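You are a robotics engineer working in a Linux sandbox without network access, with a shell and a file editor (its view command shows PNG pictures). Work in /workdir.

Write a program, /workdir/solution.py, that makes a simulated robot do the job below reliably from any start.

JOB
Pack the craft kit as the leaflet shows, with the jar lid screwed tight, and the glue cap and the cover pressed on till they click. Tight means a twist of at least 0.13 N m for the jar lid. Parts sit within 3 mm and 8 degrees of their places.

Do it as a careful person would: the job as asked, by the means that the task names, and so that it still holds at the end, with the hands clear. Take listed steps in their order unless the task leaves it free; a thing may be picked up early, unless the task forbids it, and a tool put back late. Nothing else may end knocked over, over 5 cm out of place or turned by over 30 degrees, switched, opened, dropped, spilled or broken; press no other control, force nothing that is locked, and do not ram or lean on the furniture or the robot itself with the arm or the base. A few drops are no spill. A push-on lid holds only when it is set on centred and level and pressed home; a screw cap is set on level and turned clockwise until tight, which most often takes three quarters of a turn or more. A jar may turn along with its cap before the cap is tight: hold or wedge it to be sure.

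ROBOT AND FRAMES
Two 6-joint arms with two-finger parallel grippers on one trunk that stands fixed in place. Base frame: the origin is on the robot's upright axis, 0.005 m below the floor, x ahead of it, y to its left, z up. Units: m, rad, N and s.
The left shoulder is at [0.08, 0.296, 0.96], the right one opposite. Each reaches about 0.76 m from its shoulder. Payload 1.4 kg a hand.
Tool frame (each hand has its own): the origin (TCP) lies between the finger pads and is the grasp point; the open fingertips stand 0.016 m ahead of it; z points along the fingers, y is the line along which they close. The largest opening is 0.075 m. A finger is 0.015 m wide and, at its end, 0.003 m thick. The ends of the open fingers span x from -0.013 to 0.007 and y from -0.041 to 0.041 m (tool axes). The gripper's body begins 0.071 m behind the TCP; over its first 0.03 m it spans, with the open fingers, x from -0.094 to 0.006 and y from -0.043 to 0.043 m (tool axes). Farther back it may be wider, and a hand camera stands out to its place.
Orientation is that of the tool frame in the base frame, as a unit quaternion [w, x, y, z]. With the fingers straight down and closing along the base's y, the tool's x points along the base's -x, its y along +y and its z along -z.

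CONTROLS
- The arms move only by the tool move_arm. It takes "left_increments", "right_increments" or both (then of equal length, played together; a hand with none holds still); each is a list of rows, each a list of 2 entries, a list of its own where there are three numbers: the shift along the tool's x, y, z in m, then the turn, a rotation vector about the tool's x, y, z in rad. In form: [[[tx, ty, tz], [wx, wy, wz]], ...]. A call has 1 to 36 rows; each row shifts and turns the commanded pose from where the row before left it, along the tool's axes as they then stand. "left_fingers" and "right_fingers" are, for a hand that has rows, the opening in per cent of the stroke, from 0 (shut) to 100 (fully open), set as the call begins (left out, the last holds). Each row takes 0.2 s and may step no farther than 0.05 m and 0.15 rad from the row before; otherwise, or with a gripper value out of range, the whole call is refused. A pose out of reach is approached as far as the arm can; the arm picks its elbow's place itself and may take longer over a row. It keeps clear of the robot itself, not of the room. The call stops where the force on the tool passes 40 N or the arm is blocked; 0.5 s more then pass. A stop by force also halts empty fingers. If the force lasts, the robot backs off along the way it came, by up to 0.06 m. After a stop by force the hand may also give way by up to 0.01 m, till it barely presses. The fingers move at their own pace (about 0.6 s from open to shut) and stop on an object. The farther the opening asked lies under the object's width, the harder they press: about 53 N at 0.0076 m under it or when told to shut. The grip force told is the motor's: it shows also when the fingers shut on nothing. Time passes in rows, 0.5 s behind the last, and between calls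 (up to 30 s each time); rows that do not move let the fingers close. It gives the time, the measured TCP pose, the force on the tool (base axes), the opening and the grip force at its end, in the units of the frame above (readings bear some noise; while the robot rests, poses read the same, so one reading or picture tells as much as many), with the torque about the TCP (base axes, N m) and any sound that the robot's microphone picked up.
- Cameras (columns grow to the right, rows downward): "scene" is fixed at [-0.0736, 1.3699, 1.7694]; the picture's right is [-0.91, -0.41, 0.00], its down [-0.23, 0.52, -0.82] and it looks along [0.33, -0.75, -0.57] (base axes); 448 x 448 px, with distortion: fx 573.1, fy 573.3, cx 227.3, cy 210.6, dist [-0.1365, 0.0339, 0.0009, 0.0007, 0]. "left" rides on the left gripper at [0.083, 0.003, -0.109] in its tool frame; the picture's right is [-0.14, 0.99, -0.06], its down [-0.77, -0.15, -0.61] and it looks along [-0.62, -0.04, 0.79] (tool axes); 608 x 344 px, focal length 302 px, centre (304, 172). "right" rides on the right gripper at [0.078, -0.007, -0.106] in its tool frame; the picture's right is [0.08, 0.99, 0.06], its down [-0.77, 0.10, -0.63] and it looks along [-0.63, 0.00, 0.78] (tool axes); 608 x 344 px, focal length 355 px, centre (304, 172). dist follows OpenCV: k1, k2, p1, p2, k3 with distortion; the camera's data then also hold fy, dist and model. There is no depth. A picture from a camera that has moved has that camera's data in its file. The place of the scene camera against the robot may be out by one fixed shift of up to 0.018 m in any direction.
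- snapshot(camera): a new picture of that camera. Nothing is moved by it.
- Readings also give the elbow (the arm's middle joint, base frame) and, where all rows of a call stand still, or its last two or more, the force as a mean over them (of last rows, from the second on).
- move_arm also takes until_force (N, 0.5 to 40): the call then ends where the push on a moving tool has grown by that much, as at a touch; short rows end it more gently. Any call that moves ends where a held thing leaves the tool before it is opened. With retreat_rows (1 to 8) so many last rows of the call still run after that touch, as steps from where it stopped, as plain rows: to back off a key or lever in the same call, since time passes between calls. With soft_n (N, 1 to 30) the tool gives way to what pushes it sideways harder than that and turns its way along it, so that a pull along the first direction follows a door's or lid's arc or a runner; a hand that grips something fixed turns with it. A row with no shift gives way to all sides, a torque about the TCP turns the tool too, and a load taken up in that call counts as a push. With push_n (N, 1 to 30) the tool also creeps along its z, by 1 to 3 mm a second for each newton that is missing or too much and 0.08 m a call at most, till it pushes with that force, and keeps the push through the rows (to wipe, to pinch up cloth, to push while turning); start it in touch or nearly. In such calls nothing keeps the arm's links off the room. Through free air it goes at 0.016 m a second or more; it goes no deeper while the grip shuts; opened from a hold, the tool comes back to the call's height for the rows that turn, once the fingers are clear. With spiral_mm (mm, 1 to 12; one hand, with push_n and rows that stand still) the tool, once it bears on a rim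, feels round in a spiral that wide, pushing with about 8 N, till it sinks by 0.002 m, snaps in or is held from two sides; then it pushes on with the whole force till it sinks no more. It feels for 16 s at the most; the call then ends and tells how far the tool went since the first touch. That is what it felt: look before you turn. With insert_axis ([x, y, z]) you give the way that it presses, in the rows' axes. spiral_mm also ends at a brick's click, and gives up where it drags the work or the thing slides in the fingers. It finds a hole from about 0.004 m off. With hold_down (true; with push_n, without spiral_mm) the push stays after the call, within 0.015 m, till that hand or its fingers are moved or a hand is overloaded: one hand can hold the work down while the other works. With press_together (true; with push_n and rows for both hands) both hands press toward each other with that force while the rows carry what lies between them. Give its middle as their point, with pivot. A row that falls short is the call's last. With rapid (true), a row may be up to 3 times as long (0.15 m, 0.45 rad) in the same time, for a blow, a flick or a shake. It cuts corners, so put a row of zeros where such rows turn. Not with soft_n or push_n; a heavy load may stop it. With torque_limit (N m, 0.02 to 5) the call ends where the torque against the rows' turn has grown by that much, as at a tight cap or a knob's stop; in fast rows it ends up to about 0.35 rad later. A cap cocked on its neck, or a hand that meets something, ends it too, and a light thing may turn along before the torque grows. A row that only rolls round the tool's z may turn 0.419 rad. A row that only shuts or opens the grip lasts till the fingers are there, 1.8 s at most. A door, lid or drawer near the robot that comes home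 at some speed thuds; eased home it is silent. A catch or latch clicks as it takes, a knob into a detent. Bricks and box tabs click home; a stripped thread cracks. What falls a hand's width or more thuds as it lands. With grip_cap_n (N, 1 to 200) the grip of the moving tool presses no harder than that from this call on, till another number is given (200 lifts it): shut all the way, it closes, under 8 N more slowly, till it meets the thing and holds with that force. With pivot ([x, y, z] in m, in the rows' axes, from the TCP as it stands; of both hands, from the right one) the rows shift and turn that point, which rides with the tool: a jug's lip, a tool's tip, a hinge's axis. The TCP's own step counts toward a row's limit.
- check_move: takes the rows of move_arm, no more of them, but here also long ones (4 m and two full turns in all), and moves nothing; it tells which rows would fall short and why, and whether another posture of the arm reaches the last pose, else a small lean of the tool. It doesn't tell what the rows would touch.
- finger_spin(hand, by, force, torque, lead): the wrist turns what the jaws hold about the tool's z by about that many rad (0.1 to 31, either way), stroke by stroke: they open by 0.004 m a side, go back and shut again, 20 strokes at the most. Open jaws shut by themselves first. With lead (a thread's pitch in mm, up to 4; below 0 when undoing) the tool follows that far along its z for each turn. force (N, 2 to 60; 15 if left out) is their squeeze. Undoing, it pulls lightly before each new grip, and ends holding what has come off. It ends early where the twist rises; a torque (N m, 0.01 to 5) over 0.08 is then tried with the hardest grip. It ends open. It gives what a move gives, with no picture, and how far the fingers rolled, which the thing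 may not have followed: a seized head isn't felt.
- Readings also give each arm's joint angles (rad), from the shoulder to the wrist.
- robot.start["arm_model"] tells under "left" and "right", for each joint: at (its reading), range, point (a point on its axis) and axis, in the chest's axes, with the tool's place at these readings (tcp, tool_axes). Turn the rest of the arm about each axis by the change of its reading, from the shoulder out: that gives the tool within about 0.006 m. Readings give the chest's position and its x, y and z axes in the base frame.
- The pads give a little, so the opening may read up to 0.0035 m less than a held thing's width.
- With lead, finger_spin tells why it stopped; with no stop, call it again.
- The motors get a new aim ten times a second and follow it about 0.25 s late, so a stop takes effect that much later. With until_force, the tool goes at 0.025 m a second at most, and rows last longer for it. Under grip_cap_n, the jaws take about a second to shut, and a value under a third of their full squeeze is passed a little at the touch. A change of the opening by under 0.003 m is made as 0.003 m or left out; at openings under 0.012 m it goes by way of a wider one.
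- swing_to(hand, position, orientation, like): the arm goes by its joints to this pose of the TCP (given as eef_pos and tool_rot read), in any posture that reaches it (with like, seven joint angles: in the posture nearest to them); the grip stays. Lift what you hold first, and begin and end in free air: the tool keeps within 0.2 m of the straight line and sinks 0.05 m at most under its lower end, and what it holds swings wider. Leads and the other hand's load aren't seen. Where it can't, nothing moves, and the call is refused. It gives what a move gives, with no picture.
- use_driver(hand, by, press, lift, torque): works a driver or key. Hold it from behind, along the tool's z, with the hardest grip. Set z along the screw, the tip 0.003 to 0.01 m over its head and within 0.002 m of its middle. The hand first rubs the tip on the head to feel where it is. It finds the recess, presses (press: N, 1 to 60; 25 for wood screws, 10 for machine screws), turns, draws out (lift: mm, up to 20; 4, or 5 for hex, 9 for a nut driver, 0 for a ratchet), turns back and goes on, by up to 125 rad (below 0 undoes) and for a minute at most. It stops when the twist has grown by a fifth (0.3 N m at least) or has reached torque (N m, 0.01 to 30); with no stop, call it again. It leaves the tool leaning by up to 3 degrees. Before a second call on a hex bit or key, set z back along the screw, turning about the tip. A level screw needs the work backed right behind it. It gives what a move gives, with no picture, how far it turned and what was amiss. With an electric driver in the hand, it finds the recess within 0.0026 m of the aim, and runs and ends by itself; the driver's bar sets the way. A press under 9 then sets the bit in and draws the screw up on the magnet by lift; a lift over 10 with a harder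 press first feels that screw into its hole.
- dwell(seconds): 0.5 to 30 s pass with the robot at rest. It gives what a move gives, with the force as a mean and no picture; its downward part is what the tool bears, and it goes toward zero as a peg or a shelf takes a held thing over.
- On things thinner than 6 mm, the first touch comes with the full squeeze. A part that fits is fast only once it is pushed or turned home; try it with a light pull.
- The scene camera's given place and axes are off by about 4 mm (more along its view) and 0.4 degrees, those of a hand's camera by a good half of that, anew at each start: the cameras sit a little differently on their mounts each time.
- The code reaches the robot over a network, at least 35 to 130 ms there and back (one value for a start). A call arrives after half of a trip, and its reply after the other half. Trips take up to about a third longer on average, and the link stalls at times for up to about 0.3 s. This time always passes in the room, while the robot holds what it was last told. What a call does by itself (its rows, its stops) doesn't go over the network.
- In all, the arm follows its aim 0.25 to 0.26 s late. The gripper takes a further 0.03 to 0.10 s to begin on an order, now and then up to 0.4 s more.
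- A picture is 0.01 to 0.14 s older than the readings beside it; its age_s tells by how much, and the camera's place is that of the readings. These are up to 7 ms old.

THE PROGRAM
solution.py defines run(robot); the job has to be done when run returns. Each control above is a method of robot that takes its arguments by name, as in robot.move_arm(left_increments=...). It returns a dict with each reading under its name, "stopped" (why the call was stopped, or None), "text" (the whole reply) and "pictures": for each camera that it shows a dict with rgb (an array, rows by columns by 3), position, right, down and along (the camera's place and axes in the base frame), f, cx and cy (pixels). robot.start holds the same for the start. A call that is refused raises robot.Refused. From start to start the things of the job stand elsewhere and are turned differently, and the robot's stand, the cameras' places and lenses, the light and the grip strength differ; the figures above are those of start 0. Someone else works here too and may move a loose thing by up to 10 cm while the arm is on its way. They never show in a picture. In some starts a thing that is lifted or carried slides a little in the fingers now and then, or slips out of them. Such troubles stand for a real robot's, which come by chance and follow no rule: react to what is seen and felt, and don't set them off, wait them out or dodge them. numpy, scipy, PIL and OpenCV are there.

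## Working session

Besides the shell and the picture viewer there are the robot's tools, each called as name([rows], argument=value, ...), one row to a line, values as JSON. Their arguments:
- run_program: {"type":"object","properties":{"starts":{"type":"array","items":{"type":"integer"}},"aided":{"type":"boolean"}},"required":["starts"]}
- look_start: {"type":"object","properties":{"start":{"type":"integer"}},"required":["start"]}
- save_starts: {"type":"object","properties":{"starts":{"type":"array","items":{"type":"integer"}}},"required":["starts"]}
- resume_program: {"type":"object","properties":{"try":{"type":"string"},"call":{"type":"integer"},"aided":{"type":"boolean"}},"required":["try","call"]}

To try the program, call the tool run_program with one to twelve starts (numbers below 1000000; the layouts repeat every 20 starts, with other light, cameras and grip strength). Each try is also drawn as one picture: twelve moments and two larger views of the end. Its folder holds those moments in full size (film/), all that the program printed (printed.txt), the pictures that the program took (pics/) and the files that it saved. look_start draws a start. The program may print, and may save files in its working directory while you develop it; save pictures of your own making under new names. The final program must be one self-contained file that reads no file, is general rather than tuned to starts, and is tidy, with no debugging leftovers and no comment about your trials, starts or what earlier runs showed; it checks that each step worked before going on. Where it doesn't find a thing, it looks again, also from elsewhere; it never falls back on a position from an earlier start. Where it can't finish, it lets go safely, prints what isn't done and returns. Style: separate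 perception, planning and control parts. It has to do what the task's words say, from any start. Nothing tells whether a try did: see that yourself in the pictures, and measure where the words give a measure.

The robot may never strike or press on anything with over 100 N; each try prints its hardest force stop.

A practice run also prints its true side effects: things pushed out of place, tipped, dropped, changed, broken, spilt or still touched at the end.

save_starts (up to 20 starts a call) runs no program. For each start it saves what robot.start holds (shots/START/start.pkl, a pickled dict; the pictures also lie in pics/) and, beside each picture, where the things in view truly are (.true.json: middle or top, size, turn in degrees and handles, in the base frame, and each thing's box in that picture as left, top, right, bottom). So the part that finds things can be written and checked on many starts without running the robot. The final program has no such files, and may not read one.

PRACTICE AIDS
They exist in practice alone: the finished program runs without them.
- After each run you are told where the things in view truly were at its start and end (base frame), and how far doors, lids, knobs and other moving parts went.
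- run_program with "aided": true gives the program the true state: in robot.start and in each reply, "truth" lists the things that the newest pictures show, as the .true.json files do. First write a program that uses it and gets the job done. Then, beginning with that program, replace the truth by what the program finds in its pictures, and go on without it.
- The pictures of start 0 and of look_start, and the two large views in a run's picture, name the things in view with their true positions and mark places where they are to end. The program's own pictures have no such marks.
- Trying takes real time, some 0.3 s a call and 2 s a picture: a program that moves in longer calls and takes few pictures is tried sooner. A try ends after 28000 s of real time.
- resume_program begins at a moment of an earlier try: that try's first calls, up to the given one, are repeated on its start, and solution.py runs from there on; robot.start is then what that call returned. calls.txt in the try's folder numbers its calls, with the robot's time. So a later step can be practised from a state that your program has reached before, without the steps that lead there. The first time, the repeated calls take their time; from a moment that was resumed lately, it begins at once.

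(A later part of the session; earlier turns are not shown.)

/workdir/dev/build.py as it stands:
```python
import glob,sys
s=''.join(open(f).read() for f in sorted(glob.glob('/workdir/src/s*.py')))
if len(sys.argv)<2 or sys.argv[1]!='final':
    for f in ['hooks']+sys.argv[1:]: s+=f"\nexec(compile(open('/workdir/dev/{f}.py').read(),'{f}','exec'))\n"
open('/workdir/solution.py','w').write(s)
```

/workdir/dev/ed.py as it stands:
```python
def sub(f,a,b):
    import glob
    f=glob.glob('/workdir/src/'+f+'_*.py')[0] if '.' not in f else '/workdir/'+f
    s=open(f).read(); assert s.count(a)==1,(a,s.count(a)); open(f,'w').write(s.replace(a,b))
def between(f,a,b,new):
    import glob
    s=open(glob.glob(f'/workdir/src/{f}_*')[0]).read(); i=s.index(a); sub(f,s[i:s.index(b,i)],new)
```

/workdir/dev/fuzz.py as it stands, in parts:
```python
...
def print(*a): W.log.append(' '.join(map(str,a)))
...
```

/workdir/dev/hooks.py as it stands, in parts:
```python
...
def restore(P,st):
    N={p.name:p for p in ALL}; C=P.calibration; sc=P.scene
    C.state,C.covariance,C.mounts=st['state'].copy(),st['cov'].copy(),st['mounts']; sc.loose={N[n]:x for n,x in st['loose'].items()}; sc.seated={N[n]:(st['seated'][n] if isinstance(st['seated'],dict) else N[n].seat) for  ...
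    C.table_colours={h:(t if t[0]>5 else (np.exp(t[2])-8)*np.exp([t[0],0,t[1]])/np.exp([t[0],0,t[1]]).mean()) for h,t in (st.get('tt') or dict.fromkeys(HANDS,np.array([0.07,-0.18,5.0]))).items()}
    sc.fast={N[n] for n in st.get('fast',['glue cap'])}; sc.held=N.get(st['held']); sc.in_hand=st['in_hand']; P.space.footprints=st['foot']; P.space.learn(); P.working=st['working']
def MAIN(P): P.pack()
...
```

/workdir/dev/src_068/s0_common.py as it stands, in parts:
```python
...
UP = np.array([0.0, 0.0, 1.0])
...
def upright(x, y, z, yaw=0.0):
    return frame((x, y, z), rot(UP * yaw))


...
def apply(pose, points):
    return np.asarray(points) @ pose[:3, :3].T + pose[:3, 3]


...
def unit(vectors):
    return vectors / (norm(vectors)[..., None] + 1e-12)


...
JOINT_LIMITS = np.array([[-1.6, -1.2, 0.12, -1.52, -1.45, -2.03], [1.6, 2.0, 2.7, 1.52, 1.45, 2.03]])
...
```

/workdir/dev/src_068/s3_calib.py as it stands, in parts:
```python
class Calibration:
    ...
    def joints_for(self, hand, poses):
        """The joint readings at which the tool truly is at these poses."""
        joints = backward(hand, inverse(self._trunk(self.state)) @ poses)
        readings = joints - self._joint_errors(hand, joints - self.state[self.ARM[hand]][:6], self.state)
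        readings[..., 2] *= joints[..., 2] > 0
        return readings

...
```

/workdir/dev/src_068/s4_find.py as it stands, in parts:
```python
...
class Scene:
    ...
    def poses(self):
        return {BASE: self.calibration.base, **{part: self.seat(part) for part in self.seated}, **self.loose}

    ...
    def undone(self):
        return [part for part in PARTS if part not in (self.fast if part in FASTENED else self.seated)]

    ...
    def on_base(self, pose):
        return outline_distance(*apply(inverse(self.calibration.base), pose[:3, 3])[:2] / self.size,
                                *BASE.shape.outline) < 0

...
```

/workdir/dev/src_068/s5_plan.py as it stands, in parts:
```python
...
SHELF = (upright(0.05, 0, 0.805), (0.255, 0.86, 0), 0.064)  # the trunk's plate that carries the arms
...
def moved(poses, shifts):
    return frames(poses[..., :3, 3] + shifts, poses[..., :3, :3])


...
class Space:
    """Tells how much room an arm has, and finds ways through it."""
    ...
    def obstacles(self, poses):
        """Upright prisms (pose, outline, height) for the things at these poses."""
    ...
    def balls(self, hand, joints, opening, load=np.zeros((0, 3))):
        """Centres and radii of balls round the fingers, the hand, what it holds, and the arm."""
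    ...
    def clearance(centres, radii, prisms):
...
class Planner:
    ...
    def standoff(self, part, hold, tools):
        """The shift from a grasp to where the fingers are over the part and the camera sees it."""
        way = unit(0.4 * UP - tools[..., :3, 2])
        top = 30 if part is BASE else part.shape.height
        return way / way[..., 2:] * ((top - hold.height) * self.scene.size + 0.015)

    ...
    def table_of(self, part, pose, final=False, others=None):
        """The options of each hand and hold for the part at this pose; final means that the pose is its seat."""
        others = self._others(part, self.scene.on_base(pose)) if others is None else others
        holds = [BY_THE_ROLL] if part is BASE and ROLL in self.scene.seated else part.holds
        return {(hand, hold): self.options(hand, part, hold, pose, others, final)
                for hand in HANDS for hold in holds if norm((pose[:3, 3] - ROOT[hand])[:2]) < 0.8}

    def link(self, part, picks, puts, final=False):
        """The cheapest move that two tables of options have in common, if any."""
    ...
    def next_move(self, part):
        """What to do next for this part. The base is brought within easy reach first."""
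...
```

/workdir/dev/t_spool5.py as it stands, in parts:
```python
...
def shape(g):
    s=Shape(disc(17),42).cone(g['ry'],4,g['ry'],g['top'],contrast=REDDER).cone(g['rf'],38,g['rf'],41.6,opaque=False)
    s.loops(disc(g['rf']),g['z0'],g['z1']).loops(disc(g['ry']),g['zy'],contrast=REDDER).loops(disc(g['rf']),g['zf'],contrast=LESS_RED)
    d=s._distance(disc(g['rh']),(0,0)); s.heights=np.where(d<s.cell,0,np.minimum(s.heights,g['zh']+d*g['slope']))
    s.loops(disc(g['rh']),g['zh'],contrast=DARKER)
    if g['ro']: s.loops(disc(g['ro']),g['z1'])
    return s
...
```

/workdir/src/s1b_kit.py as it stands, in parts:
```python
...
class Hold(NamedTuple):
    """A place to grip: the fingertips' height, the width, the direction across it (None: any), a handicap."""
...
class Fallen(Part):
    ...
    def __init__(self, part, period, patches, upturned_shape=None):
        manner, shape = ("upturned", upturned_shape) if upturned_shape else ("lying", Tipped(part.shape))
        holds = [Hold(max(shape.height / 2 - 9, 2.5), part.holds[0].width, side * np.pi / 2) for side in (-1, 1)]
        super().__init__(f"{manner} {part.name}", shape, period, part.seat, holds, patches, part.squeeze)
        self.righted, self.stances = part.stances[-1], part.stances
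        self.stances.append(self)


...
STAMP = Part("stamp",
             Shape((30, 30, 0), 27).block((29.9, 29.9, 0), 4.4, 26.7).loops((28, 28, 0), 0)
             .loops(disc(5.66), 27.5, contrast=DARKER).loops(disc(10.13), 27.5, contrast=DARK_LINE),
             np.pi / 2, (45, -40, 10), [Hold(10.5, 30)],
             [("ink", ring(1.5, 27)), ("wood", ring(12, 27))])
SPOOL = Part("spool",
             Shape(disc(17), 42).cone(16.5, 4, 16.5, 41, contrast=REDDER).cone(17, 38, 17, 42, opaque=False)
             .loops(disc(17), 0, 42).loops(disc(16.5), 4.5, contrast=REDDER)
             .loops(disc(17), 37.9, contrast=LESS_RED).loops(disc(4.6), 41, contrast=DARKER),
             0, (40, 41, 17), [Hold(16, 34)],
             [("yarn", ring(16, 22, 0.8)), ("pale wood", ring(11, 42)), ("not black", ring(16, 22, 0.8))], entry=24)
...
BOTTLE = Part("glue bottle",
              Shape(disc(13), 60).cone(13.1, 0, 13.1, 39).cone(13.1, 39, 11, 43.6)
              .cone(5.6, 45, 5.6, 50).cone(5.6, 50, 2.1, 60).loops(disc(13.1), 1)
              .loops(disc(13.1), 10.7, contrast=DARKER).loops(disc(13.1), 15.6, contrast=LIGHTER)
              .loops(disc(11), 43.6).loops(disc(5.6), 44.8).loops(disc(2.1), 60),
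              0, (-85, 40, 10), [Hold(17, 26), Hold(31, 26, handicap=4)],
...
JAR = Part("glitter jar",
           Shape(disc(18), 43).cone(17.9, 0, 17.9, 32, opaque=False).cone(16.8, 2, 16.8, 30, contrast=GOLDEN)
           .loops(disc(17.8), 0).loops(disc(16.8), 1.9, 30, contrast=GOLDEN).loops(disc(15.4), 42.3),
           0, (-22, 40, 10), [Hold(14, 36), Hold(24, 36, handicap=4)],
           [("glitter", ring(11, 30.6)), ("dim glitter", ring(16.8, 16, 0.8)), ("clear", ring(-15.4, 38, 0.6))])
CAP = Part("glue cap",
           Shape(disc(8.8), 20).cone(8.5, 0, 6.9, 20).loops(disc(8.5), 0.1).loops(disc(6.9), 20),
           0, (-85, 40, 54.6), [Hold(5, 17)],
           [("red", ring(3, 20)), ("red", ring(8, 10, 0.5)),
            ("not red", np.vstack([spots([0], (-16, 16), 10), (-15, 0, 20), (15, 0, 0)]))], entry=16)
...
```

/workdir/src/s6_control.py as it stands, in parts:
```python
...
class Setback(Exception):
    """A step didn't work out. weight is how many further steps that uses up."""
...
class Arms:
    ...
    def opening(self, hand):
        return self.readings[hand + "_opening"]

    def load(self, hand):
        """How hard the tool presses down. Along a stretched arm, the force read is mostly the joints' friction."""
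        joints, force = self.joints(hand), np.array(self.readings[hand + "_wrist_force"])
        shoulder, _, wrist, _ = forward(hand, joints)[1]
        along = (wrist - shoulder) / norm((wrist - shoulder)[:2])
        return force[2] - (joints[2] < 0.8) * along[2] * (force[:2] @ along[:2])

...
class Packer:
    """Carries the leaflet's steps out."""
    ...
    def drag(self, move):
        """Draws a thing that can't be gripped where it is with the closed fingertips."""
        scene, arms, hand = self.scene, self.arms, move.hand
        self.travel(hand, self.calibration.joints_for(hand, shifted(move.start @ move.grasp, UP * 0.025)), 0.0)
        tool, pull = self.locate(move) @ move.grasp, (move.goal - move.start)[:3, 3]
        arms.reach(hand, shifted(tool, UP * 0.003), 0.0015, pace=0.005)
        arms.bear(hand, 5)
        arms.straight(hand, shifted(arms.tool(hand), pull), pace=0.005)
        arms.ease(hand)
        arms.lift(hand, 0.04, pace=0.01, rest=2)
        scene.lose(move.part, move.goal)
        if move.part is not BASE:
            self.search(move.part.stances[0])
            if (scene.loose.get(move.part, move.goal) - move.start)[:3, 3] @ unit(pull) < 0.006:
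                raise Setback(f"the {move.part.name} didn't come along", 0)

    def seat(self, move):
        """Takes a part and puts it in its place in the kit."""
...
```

```bash
cd /workdir && grep -E "MOVE|SETBACK|END|FIND" runs/074_start397/log.txt | cut -c1-200 | head -24; cat /tmp/fa.txt | cut -c1-400; ls runs/074_start397/film; grep -A22 -m1 "MOVE" runs/074_start397/log.txt | cut -c1-150
```

```text
 FIND {'spool': None, 'sticker roll': [381.0, 28.0], 'glue bottle': [232.0, 195.0], 'glitter jar': [322.0, 169.0], 'glue cap': [254.0, 82.0], 'jar lid': [276.0, -76.0], 'cover': [397.0, -447.0], 'lyin
MOVE @41 lying spool drag right lean41 wNone cost6.7 [ 175.7 -247.7] [ 202.8 -172.4] cpu140
 FIND {'spool': None, 'lying spool': None}
 FIND {'spool': None, 'lying spool': None}
 FIND {'spool': None, 'lying spool': None}
 FIND {'spool': None, 'lying spool': None}
 FIND {'spool': None, 'lying spool': [177.0, -248.0]}
MOVE @99 lying spool drag right lean41 wNone cost6.6 [ 176.6 -247.8] [ 204.  -172.7] cpu212
 FIND {'spool': None, 'lying spool': None}
 FIND {'spool': None, 'lying spool': None}
 FIND {'spool': None, 'lying spool': None}
 FIND {'spool': None, 'lying spool': None}
 FIND {'spool': None, 'lying spool': [177.0, -248.0]}
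MOVE @157 lying spool drag right lean41 wNone cost6.6 [ 176.9 -248.4] [ 204.7 -173.4] cpu286
 FIND {'spool': None, 'lying spool': None}
 FIND {'spool': None, 'lying spool': None}
 FIND {'spool': None, 'lying spool': None}
 FIND {'spool': None, 'lying spool': None}
 FIND {'spool': None, 'lying spool': [177.0, -248.0]}
MOVE @216 lying spool drag right lean41 wNone cost6.6 [ 176.5 -247.8] [ 203.9 -172.6] cpu358
 FIND {'spool': None, 'lying spool': None}
 FIND {'spool': None, 'lying spool': None}
 FIND {'spool': None, 'lying spool': None}
 FIND {'spool': None, 'lying spool': None}
12 tr1.0 tight5 22s mv29  | The kit is packed. []  
13 tr1.5 tight30 34s mv43 <screw jar lid> | Not done: jar lid, cover ['cover']  
14 tr0.5 tight1 35s mv38 <screw jar lid> | Not done: jar lid, cover ['cover']  
15 tr1.5 tight1 16s mv34 the fingers missed the jar lid | Not done: jar lid, cover ['cover']  
16 tr1.0 tight9 128s mv31  | The kit is packed. []  
17 tr1.5 tight30 38s mv42 <screw jar lid> | Not done: jar lid, cover ['cover']  
18 tr1.5 tight5 49s mv7 no way to get at the grey chalk | Not done: grey chalk, pink cha ['grey chalk']  
19 tr1.0 tight5 29s mv27  | The kit is packed. []  
20 tr1.5 tight5 72s mv37  | The kit is packed. []  
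21 tr0.5 tight1 19s mv34 the lid hasn't caught the thread | Not done: jar lid, cover ['cover']  
22 tr1.5 tight5 38s mv35  | The kit is packed. []  
23 tr0.5 tight1 26s mv38 the lid hasn't caught the thread | Not done: jar lid, cover ['cover']  
24 tr1.0 tight5 56s mv31 no way to get at the jar lid | Not done: jar lid, cover ['cover']  
25 tr1.0 tight5 13s mv21  | The kit is packed. []  
26 tr1.5 tight5 38s mv33  | The kit is packed. []  
27 tr0.5 tight1 18s mv32 the lid hasn't caught the thread | Not done: jar lid, cover ['cover']  
28 tr1.0 tight30 63s mv52 <seat jar lid> | Not done: jar lid, cover ['cover']  
29 tr1.5 tight5 64s mv40  | The kit is packed. []  
30 tr0.5 tight5 20s mv27  | The kit is packed. []  
31 tr1.0 tight30 24s mv38 <screw jar lid> | Not done: jar lid, cover ['cover']  
32 tr1.5 tight5 31s mv32  | The kit is packed. []  
33 tr1.5 tight5 16s mv26  | The kit is packed. []  
34 tr0.5 tight5 33s mv20 no way to get at the jar lid | Not done: jar lid, cover ['jar lid']  
35 tr0.5 tight5 34s mv27  | The kit is packed. []  
36 tr1.0 tight5 32s mv27  | The kit is packed. []  
37 tr0.5 tight1 16s mv27 the lid hasn't caught the thread | Not done: jar lid, cover ['cover']  
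38 tr0.5 tight5 36s mv28  | The kit is packed. []  
39 tr1.5 tight9 23s mv28  | The kit is packed. []  
40 tr1.0 tight1 80s mv38 the lid hasn't caught the thread | Not done: jar lid, cover ['cover']  
41 tr1.0 tight30 21s mv43 <screw jar lid> | Not done: jar lid, cover ['cover']  
42 tr0.5 tight1 19s mv38 force | Not done: jar lid, cover ['cover']  
43 tr1.0 tight9 48s mv36  | The kit is packed. []  
44 tr1.5 tight5 29s mv29  | The kit is packed. []  
45 tr1.5 tight9 28s mv31  | The kit is packed. []  
46 tr1.0 tight30 22s mv37 <screw jar lid> | Not done: jar lid, cover ['cover']  
47 tr0.5 tight1 17s mv31 the lid hasn't caught the thread | Not done: jar lid, cover ['cover']  
48 tr0.5 tight5 18s mv23  | The kit is packed. []  
49 tr0.5 tight5 15s mv26  | The kit is packed. []  
50 tr1.5 tight1 32s mv46 <screw jar lid> | Not done: jar lid, cover ['cover']  
51 tr1.0 tight30 35s mv44 <screw jar lid> | Not done: jar lid, cover ['cover']  
52 tr1.5 tight9 27s mv34  | The kit is packed. []  
53 tr1.5 tight5 21s mv30  | The kit is packed. []  
54 tr0.5 tight5 24s mv27  | The kit is packed. []  
55 tr1.5 tight1 51s mv13 no way to get at the stamp | Not done: stamp, spool, sticke ['stamp']  
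56 tr1.0 tight1 32s mv36 force | Not done: jar lid, cover ['jar lid']  
57 tr0.5 tight1 15s mv29 the lid hasn't caught the thread | Not done: jar lid, cover ['cover']  
58 tr1.0 tight5 60s mv36  | The kit is packed. []  
59 tr1.5 tight9 11s mv23  | The kit is packed. []  
60 tr0.5 tight5 69s mv39  | The kit is packed. []  
61 tr1.0 tight5 18s mv28  | The kit is packed. []  
62 tr1.0 tight9 37s mv37  | The kit is packed. []  
63 tr1.0 tight9 28s mv30  | The kit is packed. []  
64 tr1.0 tight30 29s mv40 <screw jar lid> | Not done: jar lid, cover ['cover']  
65 tr0.5 tight5 20s mv25  | The kit is packed. []  
66 tr1.5 tight30 47s mv41 the jar lid isn't in its seat | Not done: jar lid, cover ['jar lid']  
67 tr1.5 tight5 65s mv43  | The kit is packed. []  
68 tr1.0 tight5 13s mv21  | The kit is packed. []  
69 tr0.5 tight9 17s mv28  | The kit is packed. []  
70 tr1.0 tight5 26s mv27  | The kit is packed. []  
71 tr1.5 tight5 30s mv29  | The kit is packed. []  
72 tr1.5 tight30 29s mv47 the fingers missed the jar lid | Not done: jar lid, cover ['cover']  
73 tr1.5 tight5 25s mv15 no way to get at the glitter jar | Not done: glitter jar, glue ca ['glitter jar']  
74 tr0.5 tight30 51s mv41 <screw jar lid> | Not done: jar lid, cover ['cover']  
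75 tr1.0 tight5 18s mv25  | The kit is packed. []  
76 tr1.0 tight1 108s mv43 <seat jar lid> | Not done: jar lid, cover ['cover']  
77 tr0.5 tight1 14s mv29 the lid hasn't caught the thread | Not done: jar lid, cover ['cover']  
78 tr1.5 tight5 39s mv34  | The kit is packed. []  
79 tr0.5 tight30 24s mv41 <screw jar lid> | Not done: jar lid, cover ['cover']  
80 tr1.5 tight1 75s mv32 the lying jar lid has moved | Not done: jar lid, cover ['jar lid']  
81 tr0.5 tight5 28s mv28 the cover doesn't show | Not done: cover ['cover']  
82 tr1.5 tight30 236s mv60 the held thing left the tool | Not done: jar lid, cover ['jar lid']  
83 tr1.5 tight5 72s mv32  | The kit is packed. []  
84 tr1.0 tight1 33s mv34 <seat jar lid> | Not done: jar lid, cover ['cover']  
85 tr1.5 tight5 36s mv34  | The kit is packed. []  
86 tr1.5 tight9 29s mv35  | The kit is packed. []  
87 tr1.0 tight9 39s mv34  | The kit is packed. []  
88 tr1.0 tight5 110s mv29  | The kit is packed. []  
89 tr1.5 tight9 25s mv34  | The kit is packed. []  
90 tr1.0 tight5 26s mv27  | The kit is packed. []  
91 tr1.5 tight5 53s mv32  | The kit is packed. []  
92 tr1.0 tight9 15s mv26  | The kit is packed. []  
93 tr1.5 tight30 86s mv30 no way to get at the jar lid | Not done: jar lid, cover ['jar lid']  
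94 tr0.5 tight5 25s mv27  | The kit is packed. []  
95 tr1.0 tight9 11s mv23  | The kit is packed. []  
96 tr1.5 tight1 29s mv34 the jar lid isn't where it was | Not done: jar lid, cover ['cover']  
97 tr0.5 tight1 29s mv30 the lid hasn't caught the thread | Not done: jar lid, cover ['cover']  
98 tr1.0 tight30 47s mv45 <screw jar lid> | Not done: jar lid, cover ['cover']  
99 tr1.5 tight9 59s mv33  | The kit is packed. []  
100 tr1.5 tight30 45s mv51 <screw jar lid> | Not done: jar lid, cover ['cover']  
101 tr0.5 tight30 14s mv39 force | Not done: jar lid, cover ['cover']  
102 tr1.0 tight5 29s mv28 the cover doesn't show | Not done: cover ['cover']  
103 tr1.0 tight5 39s mv29 no way to get at the jar lid | Not done: jar lid, cover ['jar lid']  
104 tr1.5 tight30 22s mv42 <screw jar lid> | Not done: jar lid, cover ['cover']  
105 tr0.5 tight9 12s mv24  | The kit is packed. []  
106 tr1.0 tight30 70s mv31 no way to get at the jar lid | Not done: jar lid, cover ['cover']  
107 tr0.5 tight9 14s mv26  | The kit is packed. []  
108 tr0.5 tight30 17s mv41 <screw jar lid> | Not done: jar lid, cover ['cover']  
109 tr1.0 tight9 17s mv32  | The kit is packed. []  
110 tr1.0 tight30 20s mv46 <screw jar lid> | Not done: jar lid, cover ['cover']  
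111 tr1.0 tight5 34s mv29  | The kit is packed. []  
112 tr0.5 tight5 10s mv20  | The kit is packed. []  
113 tr0.5 tight5 21s mv25  | The kit is packed. []  
114 tr0.5 tight1 23s mv37 the lid hasn't caught the thread | Not done: jar lid, cover ['cover']  
115 tr1.0 tight1 30s mv37 the cover has moved | Not done: jar lid, cover ['cover']  
116 tr0.5 tight5 11s mv23  | The kit is packed. []  
117 tr0.5 tight30 11s mv8 no way to get at the glue bottle | Not done: glue bottle, glitter ['glue bottle']  
118 tr1.0 tight30 46s mv25 no way to get at the glitter jar | Not done: glitter jar, glue ca ['glitter jar']  
119 tr1.0 tight30 58s mv12 no way to get at the glue cap | Not done: glue cap, jar lid, c ['glue cap']  
120 tr0.5 tight30 41s mv42 <screw jar lid> | Not done: jar lid, cover ['cover']  
121 tr0.5 tight9 15s mv24  | The kit is packed. []  
122 tr1.5 tight1 52s mv43 the lid hasn't caught the thread | Not done: jar lid, cover ['cover']  
123 tr0.5 tight1 24s mv36 the lid hasn't caught the thread | Not done: jar lid, cover ['cover']  
124 tr1.5 tight1 32s mv40 <seat jar lid> | Not done: jar lid, cover ['cover']  
125 tr1.0 tight30 44s mv44 <screw jar lid> | Not done: jar lid, cover ['cover']  
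126 tr0.5 tight5 11s mv22  | The kit is packed. []  
127 tr1.0 tight5 26s mv29 the cover doesn't show | Not done: cover ['cover']  
128 tr1.5 tight9 17s mv28  | The kit is packed. []  
129 tr1.0 tight5 17s mv30  | The kit is packed. []  
130 tr1.5 tight5 70s mv27 no way to get at the glue cap | Not done: glue cap, jar lid, c ['glue cap']  
131 tr1.0 tight9 53s mv35  | The kit is packed. []  
132 tr1.5 tight5 15s mv26  | The kit is packed. []  
133 tr1.0 tight30 24s mv48 <screw jar lid> | Not done: jar lid, cover ['cover']  
134 tr1.5 tight30 19s mv44 force | Not done: jar lid, cover ['cover']  
135 tr1.0 tight9 14s mv23  | The kit is packed. []  
136 tr1.5 tight5 412s mv3 no way to get at the orange chalk | Not done: orange chalk, yellow ['orange chalk']  
137 tr1.0 tight30 30s mv12 no way to get at the spool | Not done: spool, sticker roll, ['spool']  
138 tr1.0 tight9 27s mv32  | The kit is packed. []  
139 tr1.0 tight5 19s mv23  | The kit is packed. []  
00_0s.png
01_110s.png
02_173s.png
03_337s.png
04_599s.png
05_1098s.png
06_1367s.png
07_1905s.png
08_2437s.png
09_3329s.png
10_3883s.png
11_4320s.png
MOVE @41 lying spool drag right lean41 wNone cost6.7 [ 175.7 -247.7] [ 202.8 -172.4] cpu140
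  #42 move r n18 t564.5 [ 185.2 -274.8  819.6] F [ 1.7  0.2 -1.1] Mz 0.01 o 0.0  
  #43 pic 21
    fit 21 lying spool q0.67 c0.36 sh0.53 n139 [-1.9 -0.3  0.8 -0.   0.1  0.1]
  #44 move r n8 t566.8 [ 183.  -274.5  797.9] F [ 0.  -0.3  0.9] Mz 0.04 o 0.0  
  #45 move r n5 t568.4 [ 187.6 -271.6  791.6] F [ 0.1 -0.3  1.3] Mz 0.01 o 0.0  
  #46 move r n5 t569.9 [ 191.1 -270.1  786.7] F [ 0.3 -0.3 -0.7] Mz 0.02 o 0.0  
  #47 move r n5 t571.4 [ 198.  -266.7  778.6] F [ 1.1 -0.2  0. ] Mz -0.02 o 0.0  
  #48 move r n5 t573.0 [ 203.9 -263.6  772.6] F [ 0.6 -1.1  1.1] Mz 0.02 o 0.0  
  #49 move r n5 t574.5 [ 208.7 -261.7  767.8] F [ 1.3  0.1 -1.5] Mz 0.03 o 0.0  
  #50 move r n5 t576.0 [ 214.2 -258.8  763. ] F [ 0.2 -0.5  1.9] Mz 0.02 o 0.0  
  #51 move r n5 t577.6 [ 214.6 -259.1  762.8] F [-2.9 -1.5  3.1] Mz 0.0 o 0.0  
  #52 move r n19 t581.9 [ 243.9 -187.7  763.1] F [-2.3 -2.3  3.2] Mz 0.03 o 0.0  
  #53 move r n9 t584.3 [ 249.1 -182.6  797.5] F [-0.6 -0.5 -1. ] Mz 0.03 o 0.0  
  #54 move r n20 t589.0 [ 189.5 -103.9  935. ] F [-0.5 -0.9 -0.1] Mz 0.03 o 0.0041  
  #55 pic 22
    fit 22 base q0.81 c1.00 sh0.60 n791 [ 0.4 -0.  -0.9 -0.  -0.1  0.2]
 DOUBT spool None 
  #56 move r n9 t591.6 [ 243.3 -124.1  934.9] F [ 0.1  0.6 -0.5] Mz 0.04 o 0.0041  
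  #57 pic 23
    fit 23 base q0.79 c1.00 sh0.81 n1049 [ 0.6 -2.5 -0.7  0.  -0.1  0. ]
    fit 23 spool q0.17 c0.01 sh1.00 n253 [1.  0.2 6.6 2.1 3.2 0. ]
    fit 23 spool q0.15 c0.01 sh1.00 n253 [ 0.9  0.5  0.  -0.   0.  -0. ]
```

View /workdir/runs/074_start397/film.png

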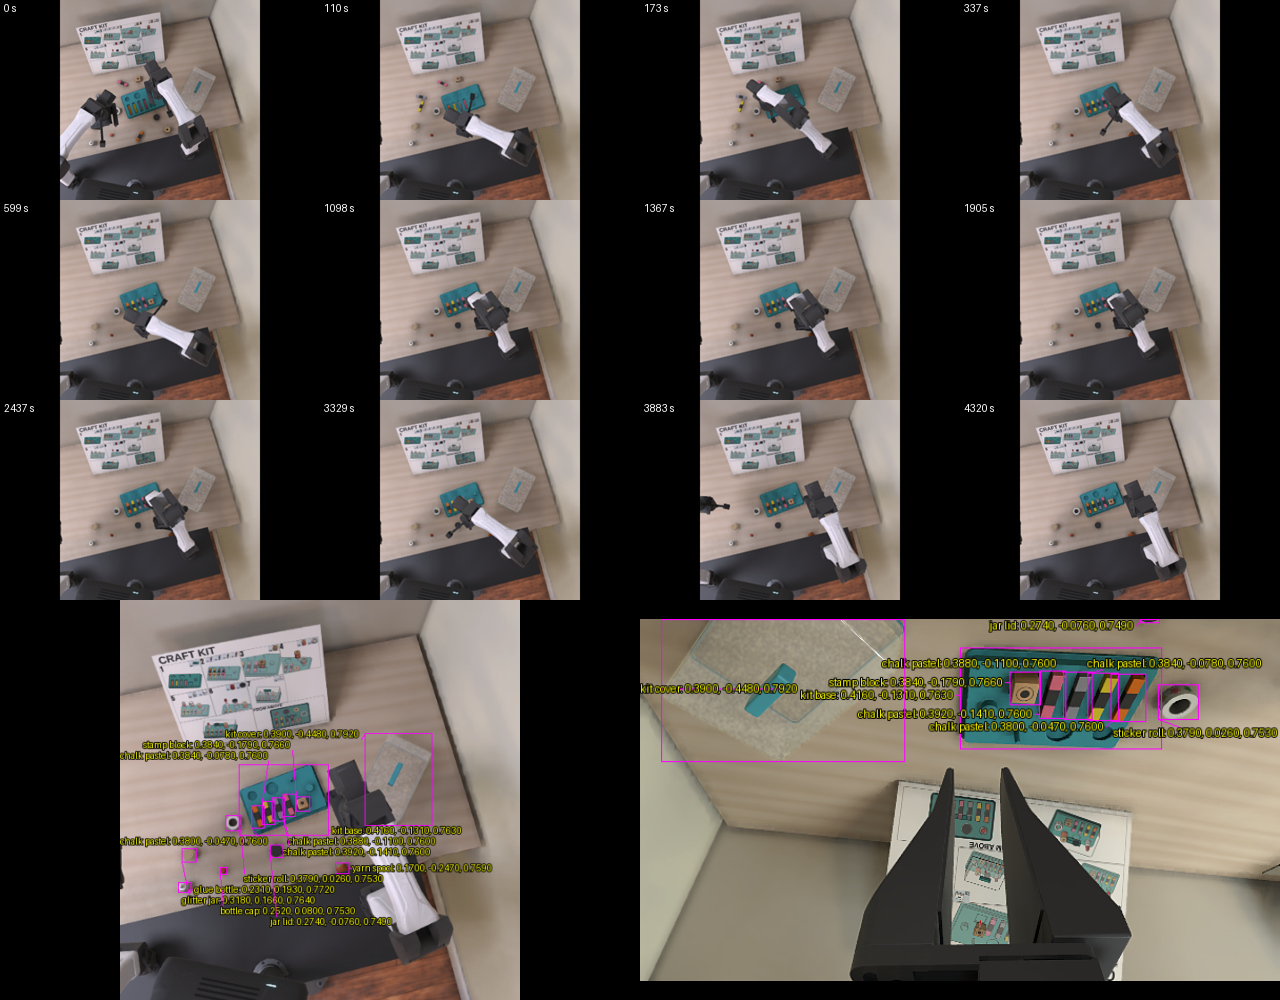

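```bash
cd /workdir/dev && cat t_right.py; cat models.py; grep -c . /tmp/fa.txt; grep -E "CRASH|HELD|LONG" /tmp/fa.txt | head; for k in 18 24 34 55 73 93 103 117 118 119 130 136 137; do n=$(grep -o "no way to get at the .*" /tmp/fz_$k.txt | tail -1 | sed 's/no way to get at the //'); echo "$k $(tail -13 /tmp/fz_$k.txt | grep -E "$n \[|^base|^cover" | tr '\n' ' ')"; done;  for k in 81 102 127; do tail -13 /tmp/fz_$k.txt | grep ^cover; done
```

```text
from data import *
import time
exec(open('hooks.py').read().split('def restore')[1].split('def MAIN')[0].join(['def restore','']))
np.set_printoptions(precision=2,suppress=True)
class RB: start={}
P=Packer(RB); restore(P,pickle.load(open(sorted(glob.glob('/workdir/runs/053_start225/state_3*.pkl'))[-1],'rb'))); sc=P.scene; C=sc.calibration
for p in PARTS:
  for f in p.stances[1:]:
    out=[]; t=time.time()
    for x,y in((0.3,0.3),(0.4,0.3),(0.5,0.3)):
        row=[]
        for yaw in np.arange(0,f.period or .1,np.pi/6):
            sc.loose={f:upright(x,y,C.table,yaw)}
            m=P.planner.link(f,P.planner.table_of(f,sc.loose[f]),P.planner.rightings(f,sc.loose[f])); row.append(m)
        out.append(row)
    m=cheapest(sum(out,[]))
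    print(f.name,' | '.join(' '.join('%.1f'%m.cost if m else '-' for m in r) for r in out))
    if m: print('   lean %.2f turn %.2f drop %.1f'%(np.arccos(-m.grasp[2,2])*np.sign(-m.grasp[2,0]),tilt_of(m.goal),(sc.hull(f,m.goal)[:,2].min()-C.table)*1000),'%.2f s'%((time.time()-t)/len(sum(out,[]))))
# parametric shapes for bundle fitting (dev only)
import glob
for f_ in sorted(glob.glob('/workdir/src/s*.py')): exec(compile(open(f_).read(),f_,'exec'))
import pickle,glob
def base_shape_g(g):
    s=Shape((240,150,12.5),41,3.0).block((240,g['H'],g['rl']),0,g['zl']).block((g['dw'],g['dh'],g['rd']),g['zl'],g['zd'])
    rim=g['zd']-g['ch']
    for i in range(4):
        at=(g['s0']+i*g['sp'],g['sy']); s.pocket((g['sw'],g['sl'],0),g['zf'],rim,at).loops((g['kw'],g['kl'],0),g['zf'],at=at)
    s.pocket((g['qw'],g['qw'],0),g['zf'],rim,(g['qx'],g['qy']))
    for k in 'jb': s.pocket(disc(g[k+'r']),g['zf'],rim,(g[k+'x'],g[k+'y']))
    for k in 'ph':
        at=(g[k+'x'],g[k+'y']); r=g[k+'r']; s.cone(r,g['zd'],r,g[k+'z'],at).loops(disc(r),g['zd'],g[k+'z'],at=at)
    return s
GB=dict(H=150,rl=12.5,zl=4.5,dw=226.4,dh=136.2,rd=6.5,zd=17,zf=10,s0=-92,sp=33,sy=-26,sw=16.6,sl=67.6,kw=12.2,kl=56.4,ch=1.2,qx=45,qy=-40,qw=31.6,jx=-22,jy=40,jr=18.8,bx=-85,by=40,br=13.8,px=40,py=41,pr=3.8,pz=40,hx=84,hy=-1,hr=11.3,hz=28.2)
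def finger_shape(g,o):
    s=Shape(2,2,0,0,1,1.0)
    for sy in(-1,1):
        s.lines(*[(x,sy*(o*500+y),z) for x,y,z in[(g['ax'],0,-10),(g['bx'],0,g['tz']),(g['cx'],0,g['tz']),(g['cx'],g['dy'],g['tz']),(g['cx'],g['ey'],-12)]])
    return s
GF=dict(ax=-26.8,bx=-6.6,cx=5.3,dy=2.7,ey=7.8,tz=16)
def draw(v,shape,size,pose,im=None,k=2,col=(0,0,255),mask=None):
    if im is None: im=cv2.resize(v.image[:,:,::-1],None,fx=k,fy=k,interpolation=cv2.INTER_CUBIC).clip(0,255).astype(np.uint8)
    P=shape.edges(apply(inverse(pose),v.camera[:3,3])/size)[:,:3]; U=v.pixels(apply(pose,P*size))
    for u in U[v.within(U,v.free if mask is None else mask)]: cv2.circle(im,tuple(np.round(((u+.5)*k-.5)*16).astype(int)),10,col,-1,cv2.LINE_AA,4)
    return im
def load(f,tags=None):
    """calibrated views with truth poses mapped into the believed frame"""
    S=pickle.load(open(f,'rb')); C=Calibration(); C.state,C.mounts=pickle.load(open('/workdir/dev/calib.pkl','rb'))[f]; V=[]
    t=[t for s in S for t in s['truth'] if t['name']=='kit base'][0]; G=C.base@inverse(upright(*t['centre'][:2],t['foot_top_z'][0],np.radians(t['yaw'])))
    for s in S:
        if s['cam']=='scene' or (tags and s['tag'] not in tags): continue
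        v=C.place(View(s['pic'],s['st'],s['cam'])); v.tag=s['tag']
        v.truth=[(t['name'],G@upright(*t['centre'][:2],t['foot_top_z'][0],np.radians(t.get('yaw') or 0))) for t in s['truth']]
        for n,p in v.truth: p[2,3]=C.table
        V.append(v)
    return C,V
TN={'stamp block':STAMP,'yarn spool':SPOOL,'sticker roll':ROLL,'glue bottle':BOTTLE,'glitter jar':JAR,'bottle cap':CAP,'jar lid':LID,'kit cover':COVER,'kit base':BASE,'chalk pastel':CHALKS[0]}
129
18 base [0.395 0.06  0.744] False grey chalk [0.823 0.032 0.744] False cover [ 0.747 -0.151  0.744] False 
24 base [0.56  0.019 0.746] False jar lid [0.525 0.047 0.79 ] True cover [ 0.631 -0.258  0.746] False 
34 base [0.403 0.056 0.743] False jar lid [ 0.778 -0.025  0.743] False cover [ 0.684 -0.294  0.743] False 
55 base [ 0.373 -0.06   0.743] False stamp [ 0.331 -0.301  0.743] False cover [ 0.465 -0.301  0.743] False 
73 base [ 0.398 -0.099  0.748] False glitter jar [ 0.775 -0.129  0.748] False cover [ 0.461 -0.484  0.748] False 
93 base [ 0.418 -0.139  0.748] False lying jar lid [ 0.169 -0.436  0.748] False cover [ 0.476 -0.515  0.748] False 
103 base [ 0.434 -0.166  0.731] False lying jar lid [ 0.525 -0.14   0.731] False cover [ 0.557 -0.384  0.731] False 
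117 base [ 0.405 -0.135  0.743] False lying glue bottle [ 0.489 -0.086  0.743] False cover [ 0.39  -0.448  0.743] False 
118 base [0.375 0.04  0.744] False lying glitter jar [0.449 0.1   0.744] False cover [ 0.747 -0.151  0.744] False 
119 base [0.43  0.06  0.745] False upturned glue cap [0.165 0.365 0.745] False cover [ 0.52  -0.209  0.745] False 
130 base [ 0.377 -0.01   0.743] False lying glue cap [0.446 0.045 0.743] False cover [ 0.623 -0.411  0.743] False 
136 base [0.393 0.017 0.749] False orange chalk [0.179 0.1   0.749] False cover [ 0.501 -0.268  0.749] False 
137 base [ 0.405 -0.135  0.743] False lying spool [ 0.506 -0.161  0.743] False cover [ 0.39  -0.448  0.743] False 
cover [0.43  0.047 0.73 ] False
cover [ 0.443 -0.196  0.734] False
cover [0.4   0.049 0.733] False
```

```bash
cd /workdir/dev && pkill -f fuzz.py; cat > t_noway.py <<'E'
import os; os.environ['OPENBLAS_NUM_THREADS']='1'
from data import *
import time,sys
exec(open('hooks.py').read().split('def restore')[1].split('def MAIN')[0].join(['def restore','']))
class RB: start={}
files=sorted(glob.glob('/workdir/runs/071*/state_*.pkl')+glob.glob('/workdir/runs/06[0-4]*/state_*.pkl'))
def case(seed):
    rng=np.random.default_rng(seed)
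    while 1:
        P=Packer(RB); restore(P,pickle.load(open(files[rng.integers(len(files))],'rb'))); sc=P.scene; C=sc.calibration
        p=sc.undone()[0]
        if p not in(SPOOL,BOTTLE,JAR,CAP,STAMP) or p not in sc.loose: continue
        a=sc.loose.pop(p)[:2,3]; b=sc.seat(p)[:2,3]; f=p.stances[1]
        pose=upright(*(a+(b-a)*rng.uniform(0,1)+rng.normal(size=2)*.035),C.table,rng.uniform(-3.14,3.14))
        if sc.on_base(pose): pose[2,3]+=17*sc.size
        pts=apply(pose,np.vstack([f.shape.rim,f.shape.rim/2])*sc.size)+UP*.004
        if Space.clearance(pts,0.,P.space.obstacles(sc.poses()))>0: sc.loose[f]=pose; return P,p,f
if __name__=='__main__':
    for s in eval(sys.argv[1]):
        P,p,f=case(s); t=time.time(); pl=P.planner; pose=P.scene.loose[f]; picks=pl.table_of(f,pose)
        if pl.link(f,picks,picks) and len(sys.argv)<3: continue
        m=pl.next_move(p)
        print(s,f.name,pose[:2,3].round(2),'onbase'*bool(P.scene.on_base(pose)),m and f'{m.kind} {m.part.name} {m.cost:.1f} {m.hold and m.hold.across}',f'{time.time()-t:.0f}s',flush=True)
E
(python t_noway.py "range(0,150)" > /tmp/na.txt &); python t_noway.py "range(150,300)" > /tmp/nb.txt; sleep 20; cat /tmp/na.txt /tmp/nb.txt
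```

```text
3 lying glue cap [0.4  0.19]  drag lying glue cap 4.7 None 5s
10 lying glue cap [ 0.49 -0.21] onbase None 1s
18 lying glitter jar [0.72 0.02]  None 1s
31 lying stamp [ 0.5  -0.01]  relay glue bottle 1.3 0.0 1s
32 lying glue cap [ 0.46 -0.15]  relay jar lid 1.1 0.0 4s
55 lying glue cap [ 0.46 -0.07] onbase None 1s
57 lying glue bottle [ 0.4  -0.37]  None 1s
61 lying glue cap [ 0.46 -0.07] onbase None 1s
66 lying glue bottle [ 0.57 -0.32]  drag lying glue bottle 6.0 None 3s
95 lying stamp [0.4  0.06]  drag lying stamp 4.2 None 12s
104 lying glue bottle [0.54 0.28]  relay glitter jar 1.1 0.0 1s
106 lying stamp [0.5  0.03]  relay glue bottle 1.1 0.0 1s
115 lying spool [0.59 0.11]  drag lying spool 4.7 None 73s
117 lying glue cap [ 0.37 -0.01] onbase None 1s
127 lying glitter jar [ 0.61 -0.13]  relay jar lid 0.9 0.0 10s
135 lying glue bottle [0.2  0.17]  relay glitter jar 1.0 0.0 4s
153 lying glitter jar [0.48 0.14]  drag lying glitter jar 5.5 None 2s
159 lying stamp [ 0.32 -0.23]  relay sticker roll 1.0 0.0 1s
178 lying glue cap [ 0.51 -0.15]  relay jar lid 1.0 0.0 3s
179 lying glue bottle [ 0.43 -0.03] onbase None 1s
183 lying glue bottle [ 0.59 -0.34]  relay cover 1.5 0.0 1s
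186 lying glitter jar [ 0.32 -0.14] onbase None 1s
187 lying glue cap [0.33 0.06] onbase None 1s
188 lying glitter jar [0.48 0.  ]  drag lying glitter jar 4.8 None 6s
195 lying glue bottle [0.58 0.15]  relay glue cap 0.8 0.0 12s
214 lying glue cap [ 0.64 -0.14]  drag lying glue cap 4.8 None 25s
230 lying stamp [0.63 0.14]  drag lying stamp 4.8 None 59s
231 lying glue cap [ 0.39 -0.17]  drag lying glue cap 4.5 None 12s
252 lying spool [0.58 0.16]  drag lying spool 4.6 None 66s
263 lying spool [ 0.39 -0.24]  relay glue cap 1.5 0.0 1s
267 lying stamp [ 0.51 -0.01]  relay glue bottle 1.2 0.0 1s
293 lying spool [0.48 0.16]  relay glue bottle 1.1 0.0 1s
296 lying stamp [0.51 0.14]  None 1s
297 lying spool [0.4  0.19]  relay glitter jar 1.1 0.0 4s
```

```bash
cd /workdir/dev && cp -r ../src src_074 && cat > e_.py <<'E'
from ed import *
sub('s1b', """        holds = [Hold(max(shape.height / 2 - 9, 2.5), part.holds[0].width, side * np.pi / 2) for side in (-1, 1)]
""", """        height = max(shape.height / 2 - 9, 2.5)
        holds = [Hold(height, part.holds[0].width, side * np.pi / 2) for side in (-1, 1)]
        if not upturned_shape:  # by its ends, it can at least be laid elsewhere
            holds += [Hold(height, part.shape.height, across, handicap=4) for across in (0, np.pi)]
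""")
E
python e_.py; S=$(cat /tmp/na.txt /tmp/nb.txt | awk '{printf "%s,",$1}'); echo $S > /tmp/seeds; (python t_noway.py "[$S][::2]" all > /tmp/nc.txt &); python t_noway.py "[$S][1::2]" all > /tmp/nd.txt; sleep 30; cat /tmp/nc.txt /tmp/nd.txt | sort -n
```

```text
3 lying glue cap [0.4  0.19]  relay lying glue cap 5.1 0 2s
10 lying glue cap [ 0.49 -0.21] onbase None 1s
18 lying glitter jar [0.72 0.02]  None 1s
31 lying stamp [ 0.5  -0.01]  relay lying stamp 5.0 0 3s
32 lying glue cap [ 0.46 -0.15]  relay lying glue cap 4.8 0 4s
55 lying glue cap [ 0.46 -0.07] onbase None 1s
57 lying glue bottle [ 0.4  -0.37]  relay lying glue bottle 4.1 3.141592653589793 4s
61 lying glue cap [ 0.46 -0.07] onbase None 1s
66 lying glue bottle [ 0.57 -0.32]  drag lying glue bottle 6.0 None 4s
95 lying stamp [0.4  0.06]  relay lying stamp 4.4 0 5s
104 lying glue bottle [0.54 0.28]  relay lying glue bottle 3.8 0 3s
106 lying stamp [0.5  0.03]  relay lying stamp 4.3 3.141592653589793 3s
115 lying spool [0.59 0.11]  relay lying spool 4.2 0 4s
117 lying glue cap [ 0.37 -0.01] onbase None 1s
127 lying glitter jar [ 0.61 -0.13]  relay lying glitter jar 4.1 3.141592653589793 2s
135 lying glue bottle [0.2  0.17]  relay lying glue bottle 6.8 3.141592653589793 4s
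153 lying glitter jar [0.48 0.14]  relay lying glitter jar 4.1 3.141592653589793 4s
159 lying stamp [ 0.32 -0.23]  relay lying stamp 4.2 0 4s
178 lying glue cap [ 0.51 -0.15]  relay lying glue cap 4.8 3.141592653589793 4s
179 lying glue bottle [ 0.43 -0.03] onbase relay lying glue bottle 4.1 0 3s
183 lying glue bottle [ 0.59 -0.34]  relay cover 1.5 0.0 1s
186 lying glitter jar [ 0.32 -0.14] onbase None 1s
187 lying glue cap [0.33 0.06] onbase relay lying glue cap 4.2 3.141592653589793 5s
188 lying glitter jar [0.48 0.  ]  relay lying glitter jar 4.3 3.141592653589793 4s
195 lying glue bottle [0.58 0.15]  relay lying glue bottle 4.2 3.141592653589793 3s
214 lying glue cap [ 0.64 -0.14]  relay lying glue cap 5.0 0 3s
230 lying stamp [0.63 0.14]  relay lying stamp 4.7 0 3s
231 lying glue cap [ 0.39 -0.17]  relay lying glue cap 4.5 3.141592653589793 5s
252 lying spool [0.58 0.16]  relay lying spool 4.3 0 4s
263 lying spool [ 0.39 -0.24]  relay lying spool 4.1 0 4s
267 lying stamp [ 0.51 -0.01]  relay glue bottle 1.2 0.0 2s
293 lying spool [0.48 0.16]  relay lying spool 3.8 0 4s
296 lying stamp [0.51 0.14]  relay lying stamp 3.8 0 3s
297 lying spool [0.4  0.19]  relay lying spool 4.0 0 4s
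```

```bash
cd /workdir/dev && cat > e_.py <<'E'
from ed import *
sub('s6', """            if (scene.loose.get(move.part, move.goal) - move.start)[:3, 3] @ unit(pull) < 0.006:
                raise Setback(f"the {move.part.name} didn't come along", 0)
""", """            if (scene.loose.get(move.part, move.start) - move.start)[:3, 3] @ unit(pull) < 0.006:
                raise Setback(f"the {move.part.name} isn't seen to have come along", 0)
""")
E
python e_.py; python build.py x_mid
```

```text
(no output)
```

resume_program(try="073_start397", call=287)

```text
start 397: the program ran to its end; ended at 1876 s after 671 calls; force stops 0; side effects: none; picture: runs/075_start397/film.png
truly, at the start (base frame, m): kit base middle [0.405, -0.136, 0.763], turned -83.0 degrees; chalk pastel middle [0.211, -0.072, 0.75], turned 46.0 degrees; chalk pastel middle [0.429, 0.109, 0.75], turned 60.0 degrees; chalk pastel middle [0.486, 0.098, 0.75], turned 154.0 degrees; chalk pastel middle [0.537, -0.041, 0.75], turned -38.0 degrees; glue bottle middle [0.231, 0.193, 0.772], turned 124.0 degrees; glitter jar middle [0.318, 0.166, 0.764], turned 92.0 degrees; yarn spool middle [0.207, -0.23, 0.763], turned -139.0 degrees; sticker roll middle [0.379, 0.026, 0.753], turned 156.0 degrees; stamp block middle [0.538, -0.135, 0.756], turned -2.0 degrees; bottle cap middle [0.252, 0.08, 0.753], turned -135.0 degrees; jar lid middle [0.293, -0.189, 0.749], turned 83.0 degrees; kit cover middle [0.39, -0.448, 0.792], turned -41.0 degrees; leaflet middle [0.726, -0.103, 0.882], turned -92.0 degrees
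truly, at the end (base frame, m): kit base middle [0.419, -0.131, 0.763], turned -83.0 degrees; chalk pastel middle [0.384, -0.047, 0.76], turned 97.0 degrees; chalk pastel middle [0.388, -0.078, 0.76], turned 97.0 degrees; chalk pastel middle [0.391, -0.11, 0.76], turned 97.0 degrees; chalk pastel middle [0.395, -0.142, 0.76], turned -83.0 degrees; glue bottle middle [0.448, -0.046, 0.782], turned 28.0 degrees; glitter jar middle [0.455, -0.106, 0.774], turned -120.0 degrees; yarn spool middle [0.462, -0.165, 0.78], turned 91.0 degrees; sticker roll middle [0.426, -0.211, 0.769], turned 117.0 degrees; stamp block middle [0.386, -0.18, 0.766], turned 7.0 degrees; bottle cap middle [0.448, -0.046, 0.806], turned -119.0 degrees; jar lid middle [0.455, -0.106, 0.792], turned -97.0 degrees; kit cover middle [0.419, -0.131, 0.797], turned 97.0 degrees
the lying spool isn't seen to have come along
the lying spool isn't seen to have come along
the lying spool isn't seen to have come along
the lying spool isn't seen to have come along
the lying spool isn't seen to have come along
the lying spool isn't seen to have come along
the lying spool isn't seen to have come along
```

```bash
cd /workdir && grep -E "MOVE|END" runs/075_start397/log.txt | cut -c1-200 | head -14; cd dev; cat > t_.py <<'E'
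from data import *
exec(open('hooks.py').read().split('def restore')[1].split('def MAIN')[0].join(['def restore','']))
np.set_printoptions(precision=3,suppress=True,linewidth=200)
class RB: start={}
P=Packer(RB); restore(P,pickle.load(open('/workdir/runs/075_start397/state_41.pkl','rb'))); sc=P.scene; C=sc.calibration; pl=P.planner; sp=P.space
f=SPOOL.stances[1]; pose=sc.loose[f]; hand='right'
for hold in f.holds[::2]:
  grasps,leans=pl.grasps(hold)
  for v in (0,np.pi):
    for g,l in zip(grasps,leans):
        if l not in (-.7,-.45,-.15,0,.24,.48,.7,.86,1.05): continue
        T=pose@upright(0,0,0,v)@g; J=C.joints_for(hand,np.array([T,moved(T,pl.standoff(f,hold,T)),moved(T,UP*.028)]))
        slack=np.minimum(J-JOINT_LIMITS[0],JOINT_LIMITS[1]-J).min(0)
        c,r=sp.balls(hand,J,pl.opening(hold))
        print(hold.width,round(v),l,'lim',np.flatnonzero(slack<.03),'shelf',sp.clearance(c,r,[SHELF]))
E
python t_.py
```

```text
MOVE @41 lying spool drag right lean41 wNone cost5.8 [ 175.6 -247.6] [ 229.8 -188.7] cpu134
MOVE @59 lying spool drag right lean46 wNone cost6.9 [ 175.7 -247.7] [ 202.9 -172.5] cpu187
MOVE @120 lying spool drag right lean46 wNone cost7.0 [ 176.  -248.2] [ 203.5 -173.1] cpu246
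MOVE @179 lying spool drag right lean41 wNone cost6.1 [ 176.1 -247.4] [ 230.4 -188.6] cpu315
MOVE @200 lying spool drag right lean46 wNone cost7.4 [ 175.4 -248.1] [ 202.7 -172.9] cpu375
MOVE @258 lying spool drag right lean41 wNone cost6.5 [ 175.3 -247.4] [ 229.4 -188.5] cpu449
MOVE @276 lying spool drag right lean46 wNone cost8.0 [ 174.8 -247.1] [ 201.4 -171.6] cpu513
MOVE @337 lying spool drag right lean46 wNone cost6.8 [ 175.7 -245.7] [ 229.2 -186.2] cpu589
MOVE @348 lying spool relay right lean40 w34 cost5.6 [ 179.9 -223.4] [ 300. -150.] cpu593
MOVE @365 lying spool relay left lean49 w34 cost0.9 [ 299.  -153.1] [ 284.5 -167.6] cpu601
MOVE @389 spool seat right lean27 w34 cost0.6 [ 300.8 -153.9] [ 465.5 -159.3] cpu605
MOVE @413 sticker roll seat right lean21 w42 cost0.4 [379.7  30. ] [ 432.  -207.2] cpu608
MOVE @433 glue bottle seat left lean17 w26 cost1.3 [232.3 195.2] [448.1 -40.8] cpu611
MOVE @452 glitter jar seat right lean27 w36 cost0.8 [318.8 163.7] [ 457. -100.] cpu613
34 0 -0.7 lim [0 2] shelf [-0.066 -0.046 -0.058]
34 0 -0.45 lim [0 1 2 3 5] shelf [-0.062 -0.045 -0.047]
34 0 -0.15 lim [2 5] shelf [-0.049 -0.036 -0.045]
34 0 0.0 lim [2 5] shelf [-0.044 -0.037 -0.042]
34 0 0.24 lim [5] shelf [-0.037 -0.033 -0.035]
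34 0 0.48 lim [5] shelf [-0.04  -0.016 -0.03 ]
34 0 0.7 lim [5] shelf [-0.026 -0.004 -0.022]
34 0 0.86 lim [5] shelf [-0.015  0.012 -0.015]
34 0 1.05 lim [3 5] shelf [-0.006  0.021 -0.009]
34 3 -0.7 lim [] shelf [ 0.009  0.005 -0.005]
34 3 -0.45 lim [] shelf [-0.002 -0.003 -0.008]
34 3 -0.15 lim [] shelf [-0.017 -0.012 -0.017]
34 3 0.0 lim [] shelf [-0.029 -0.024 -0.024]
34 3 0.24 lim [2] shelf [-0.044 -0.035 -0.037]
34 3 0.48 lim [2] shelf [-0.049 -0.037 -0.044]
34 3 0.7 lim [1 2] shelf [-0.041 -0.05  -0.043]
34 3 0.86 lim [0 1 2 3 5] shelf [-0.074 -0.043 -0.05 ]
34 3 1.05 lim [0 2 5] shelf [-0.061 -0.041 -0.047]
42 0 -0.7 lim [] shelf [-0.034 -0.036 -0.039]
42 0 -0.45 lim [] shelf [-0.046 -0.036 -0.045]
42 0 -0.15 lim [] shelf [-0.049 -0.038 -0.044]
42 0 0.0 lim [2] shelf [-0.044 -0.037 -0.042]
42 0 0.24 lim [] shelf [-0.044 -0.04  -0.041]
42 0 0.48 lim [5] shelf [-0.049 -0.039 -0.044]
42 0 0.7 lim [5] shelf [-0.042 -0.05  -0.043]
42 0 0.86 lim [5] shelf [-0.047 -0.043 -0.041]
42 0 1.05 lim [5] shelf [-0.063 -0.041 -0.05 ]
42 3 -0.7 lim [] shelf [-0.063 -0.046 -0.058]
42 3 -0.45 lim [] shelf [-0.062 -0.045 -0.047]
42 3 -0.15 lim [] shelf [-0.049 -0.038 -0.045]
42 3 0.0 lim [] shelf [-0.044 -0.037 -0.042]
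42 3 0.24 lim [2] shelf [-0.044 -0.04  -0.041]
42 3 0.48 lim [] shelf [-0.049 -0.039 -0.044]
42 3 0.7 lim [5] shelf [-0.042 -0.037 -0.043]
42 3 0.86 lim [5] shelf [-0.047 -0.033 -0.039]
42 3 1.05 lim [5] shelf [-0.041 -0.032 -0.043]
```

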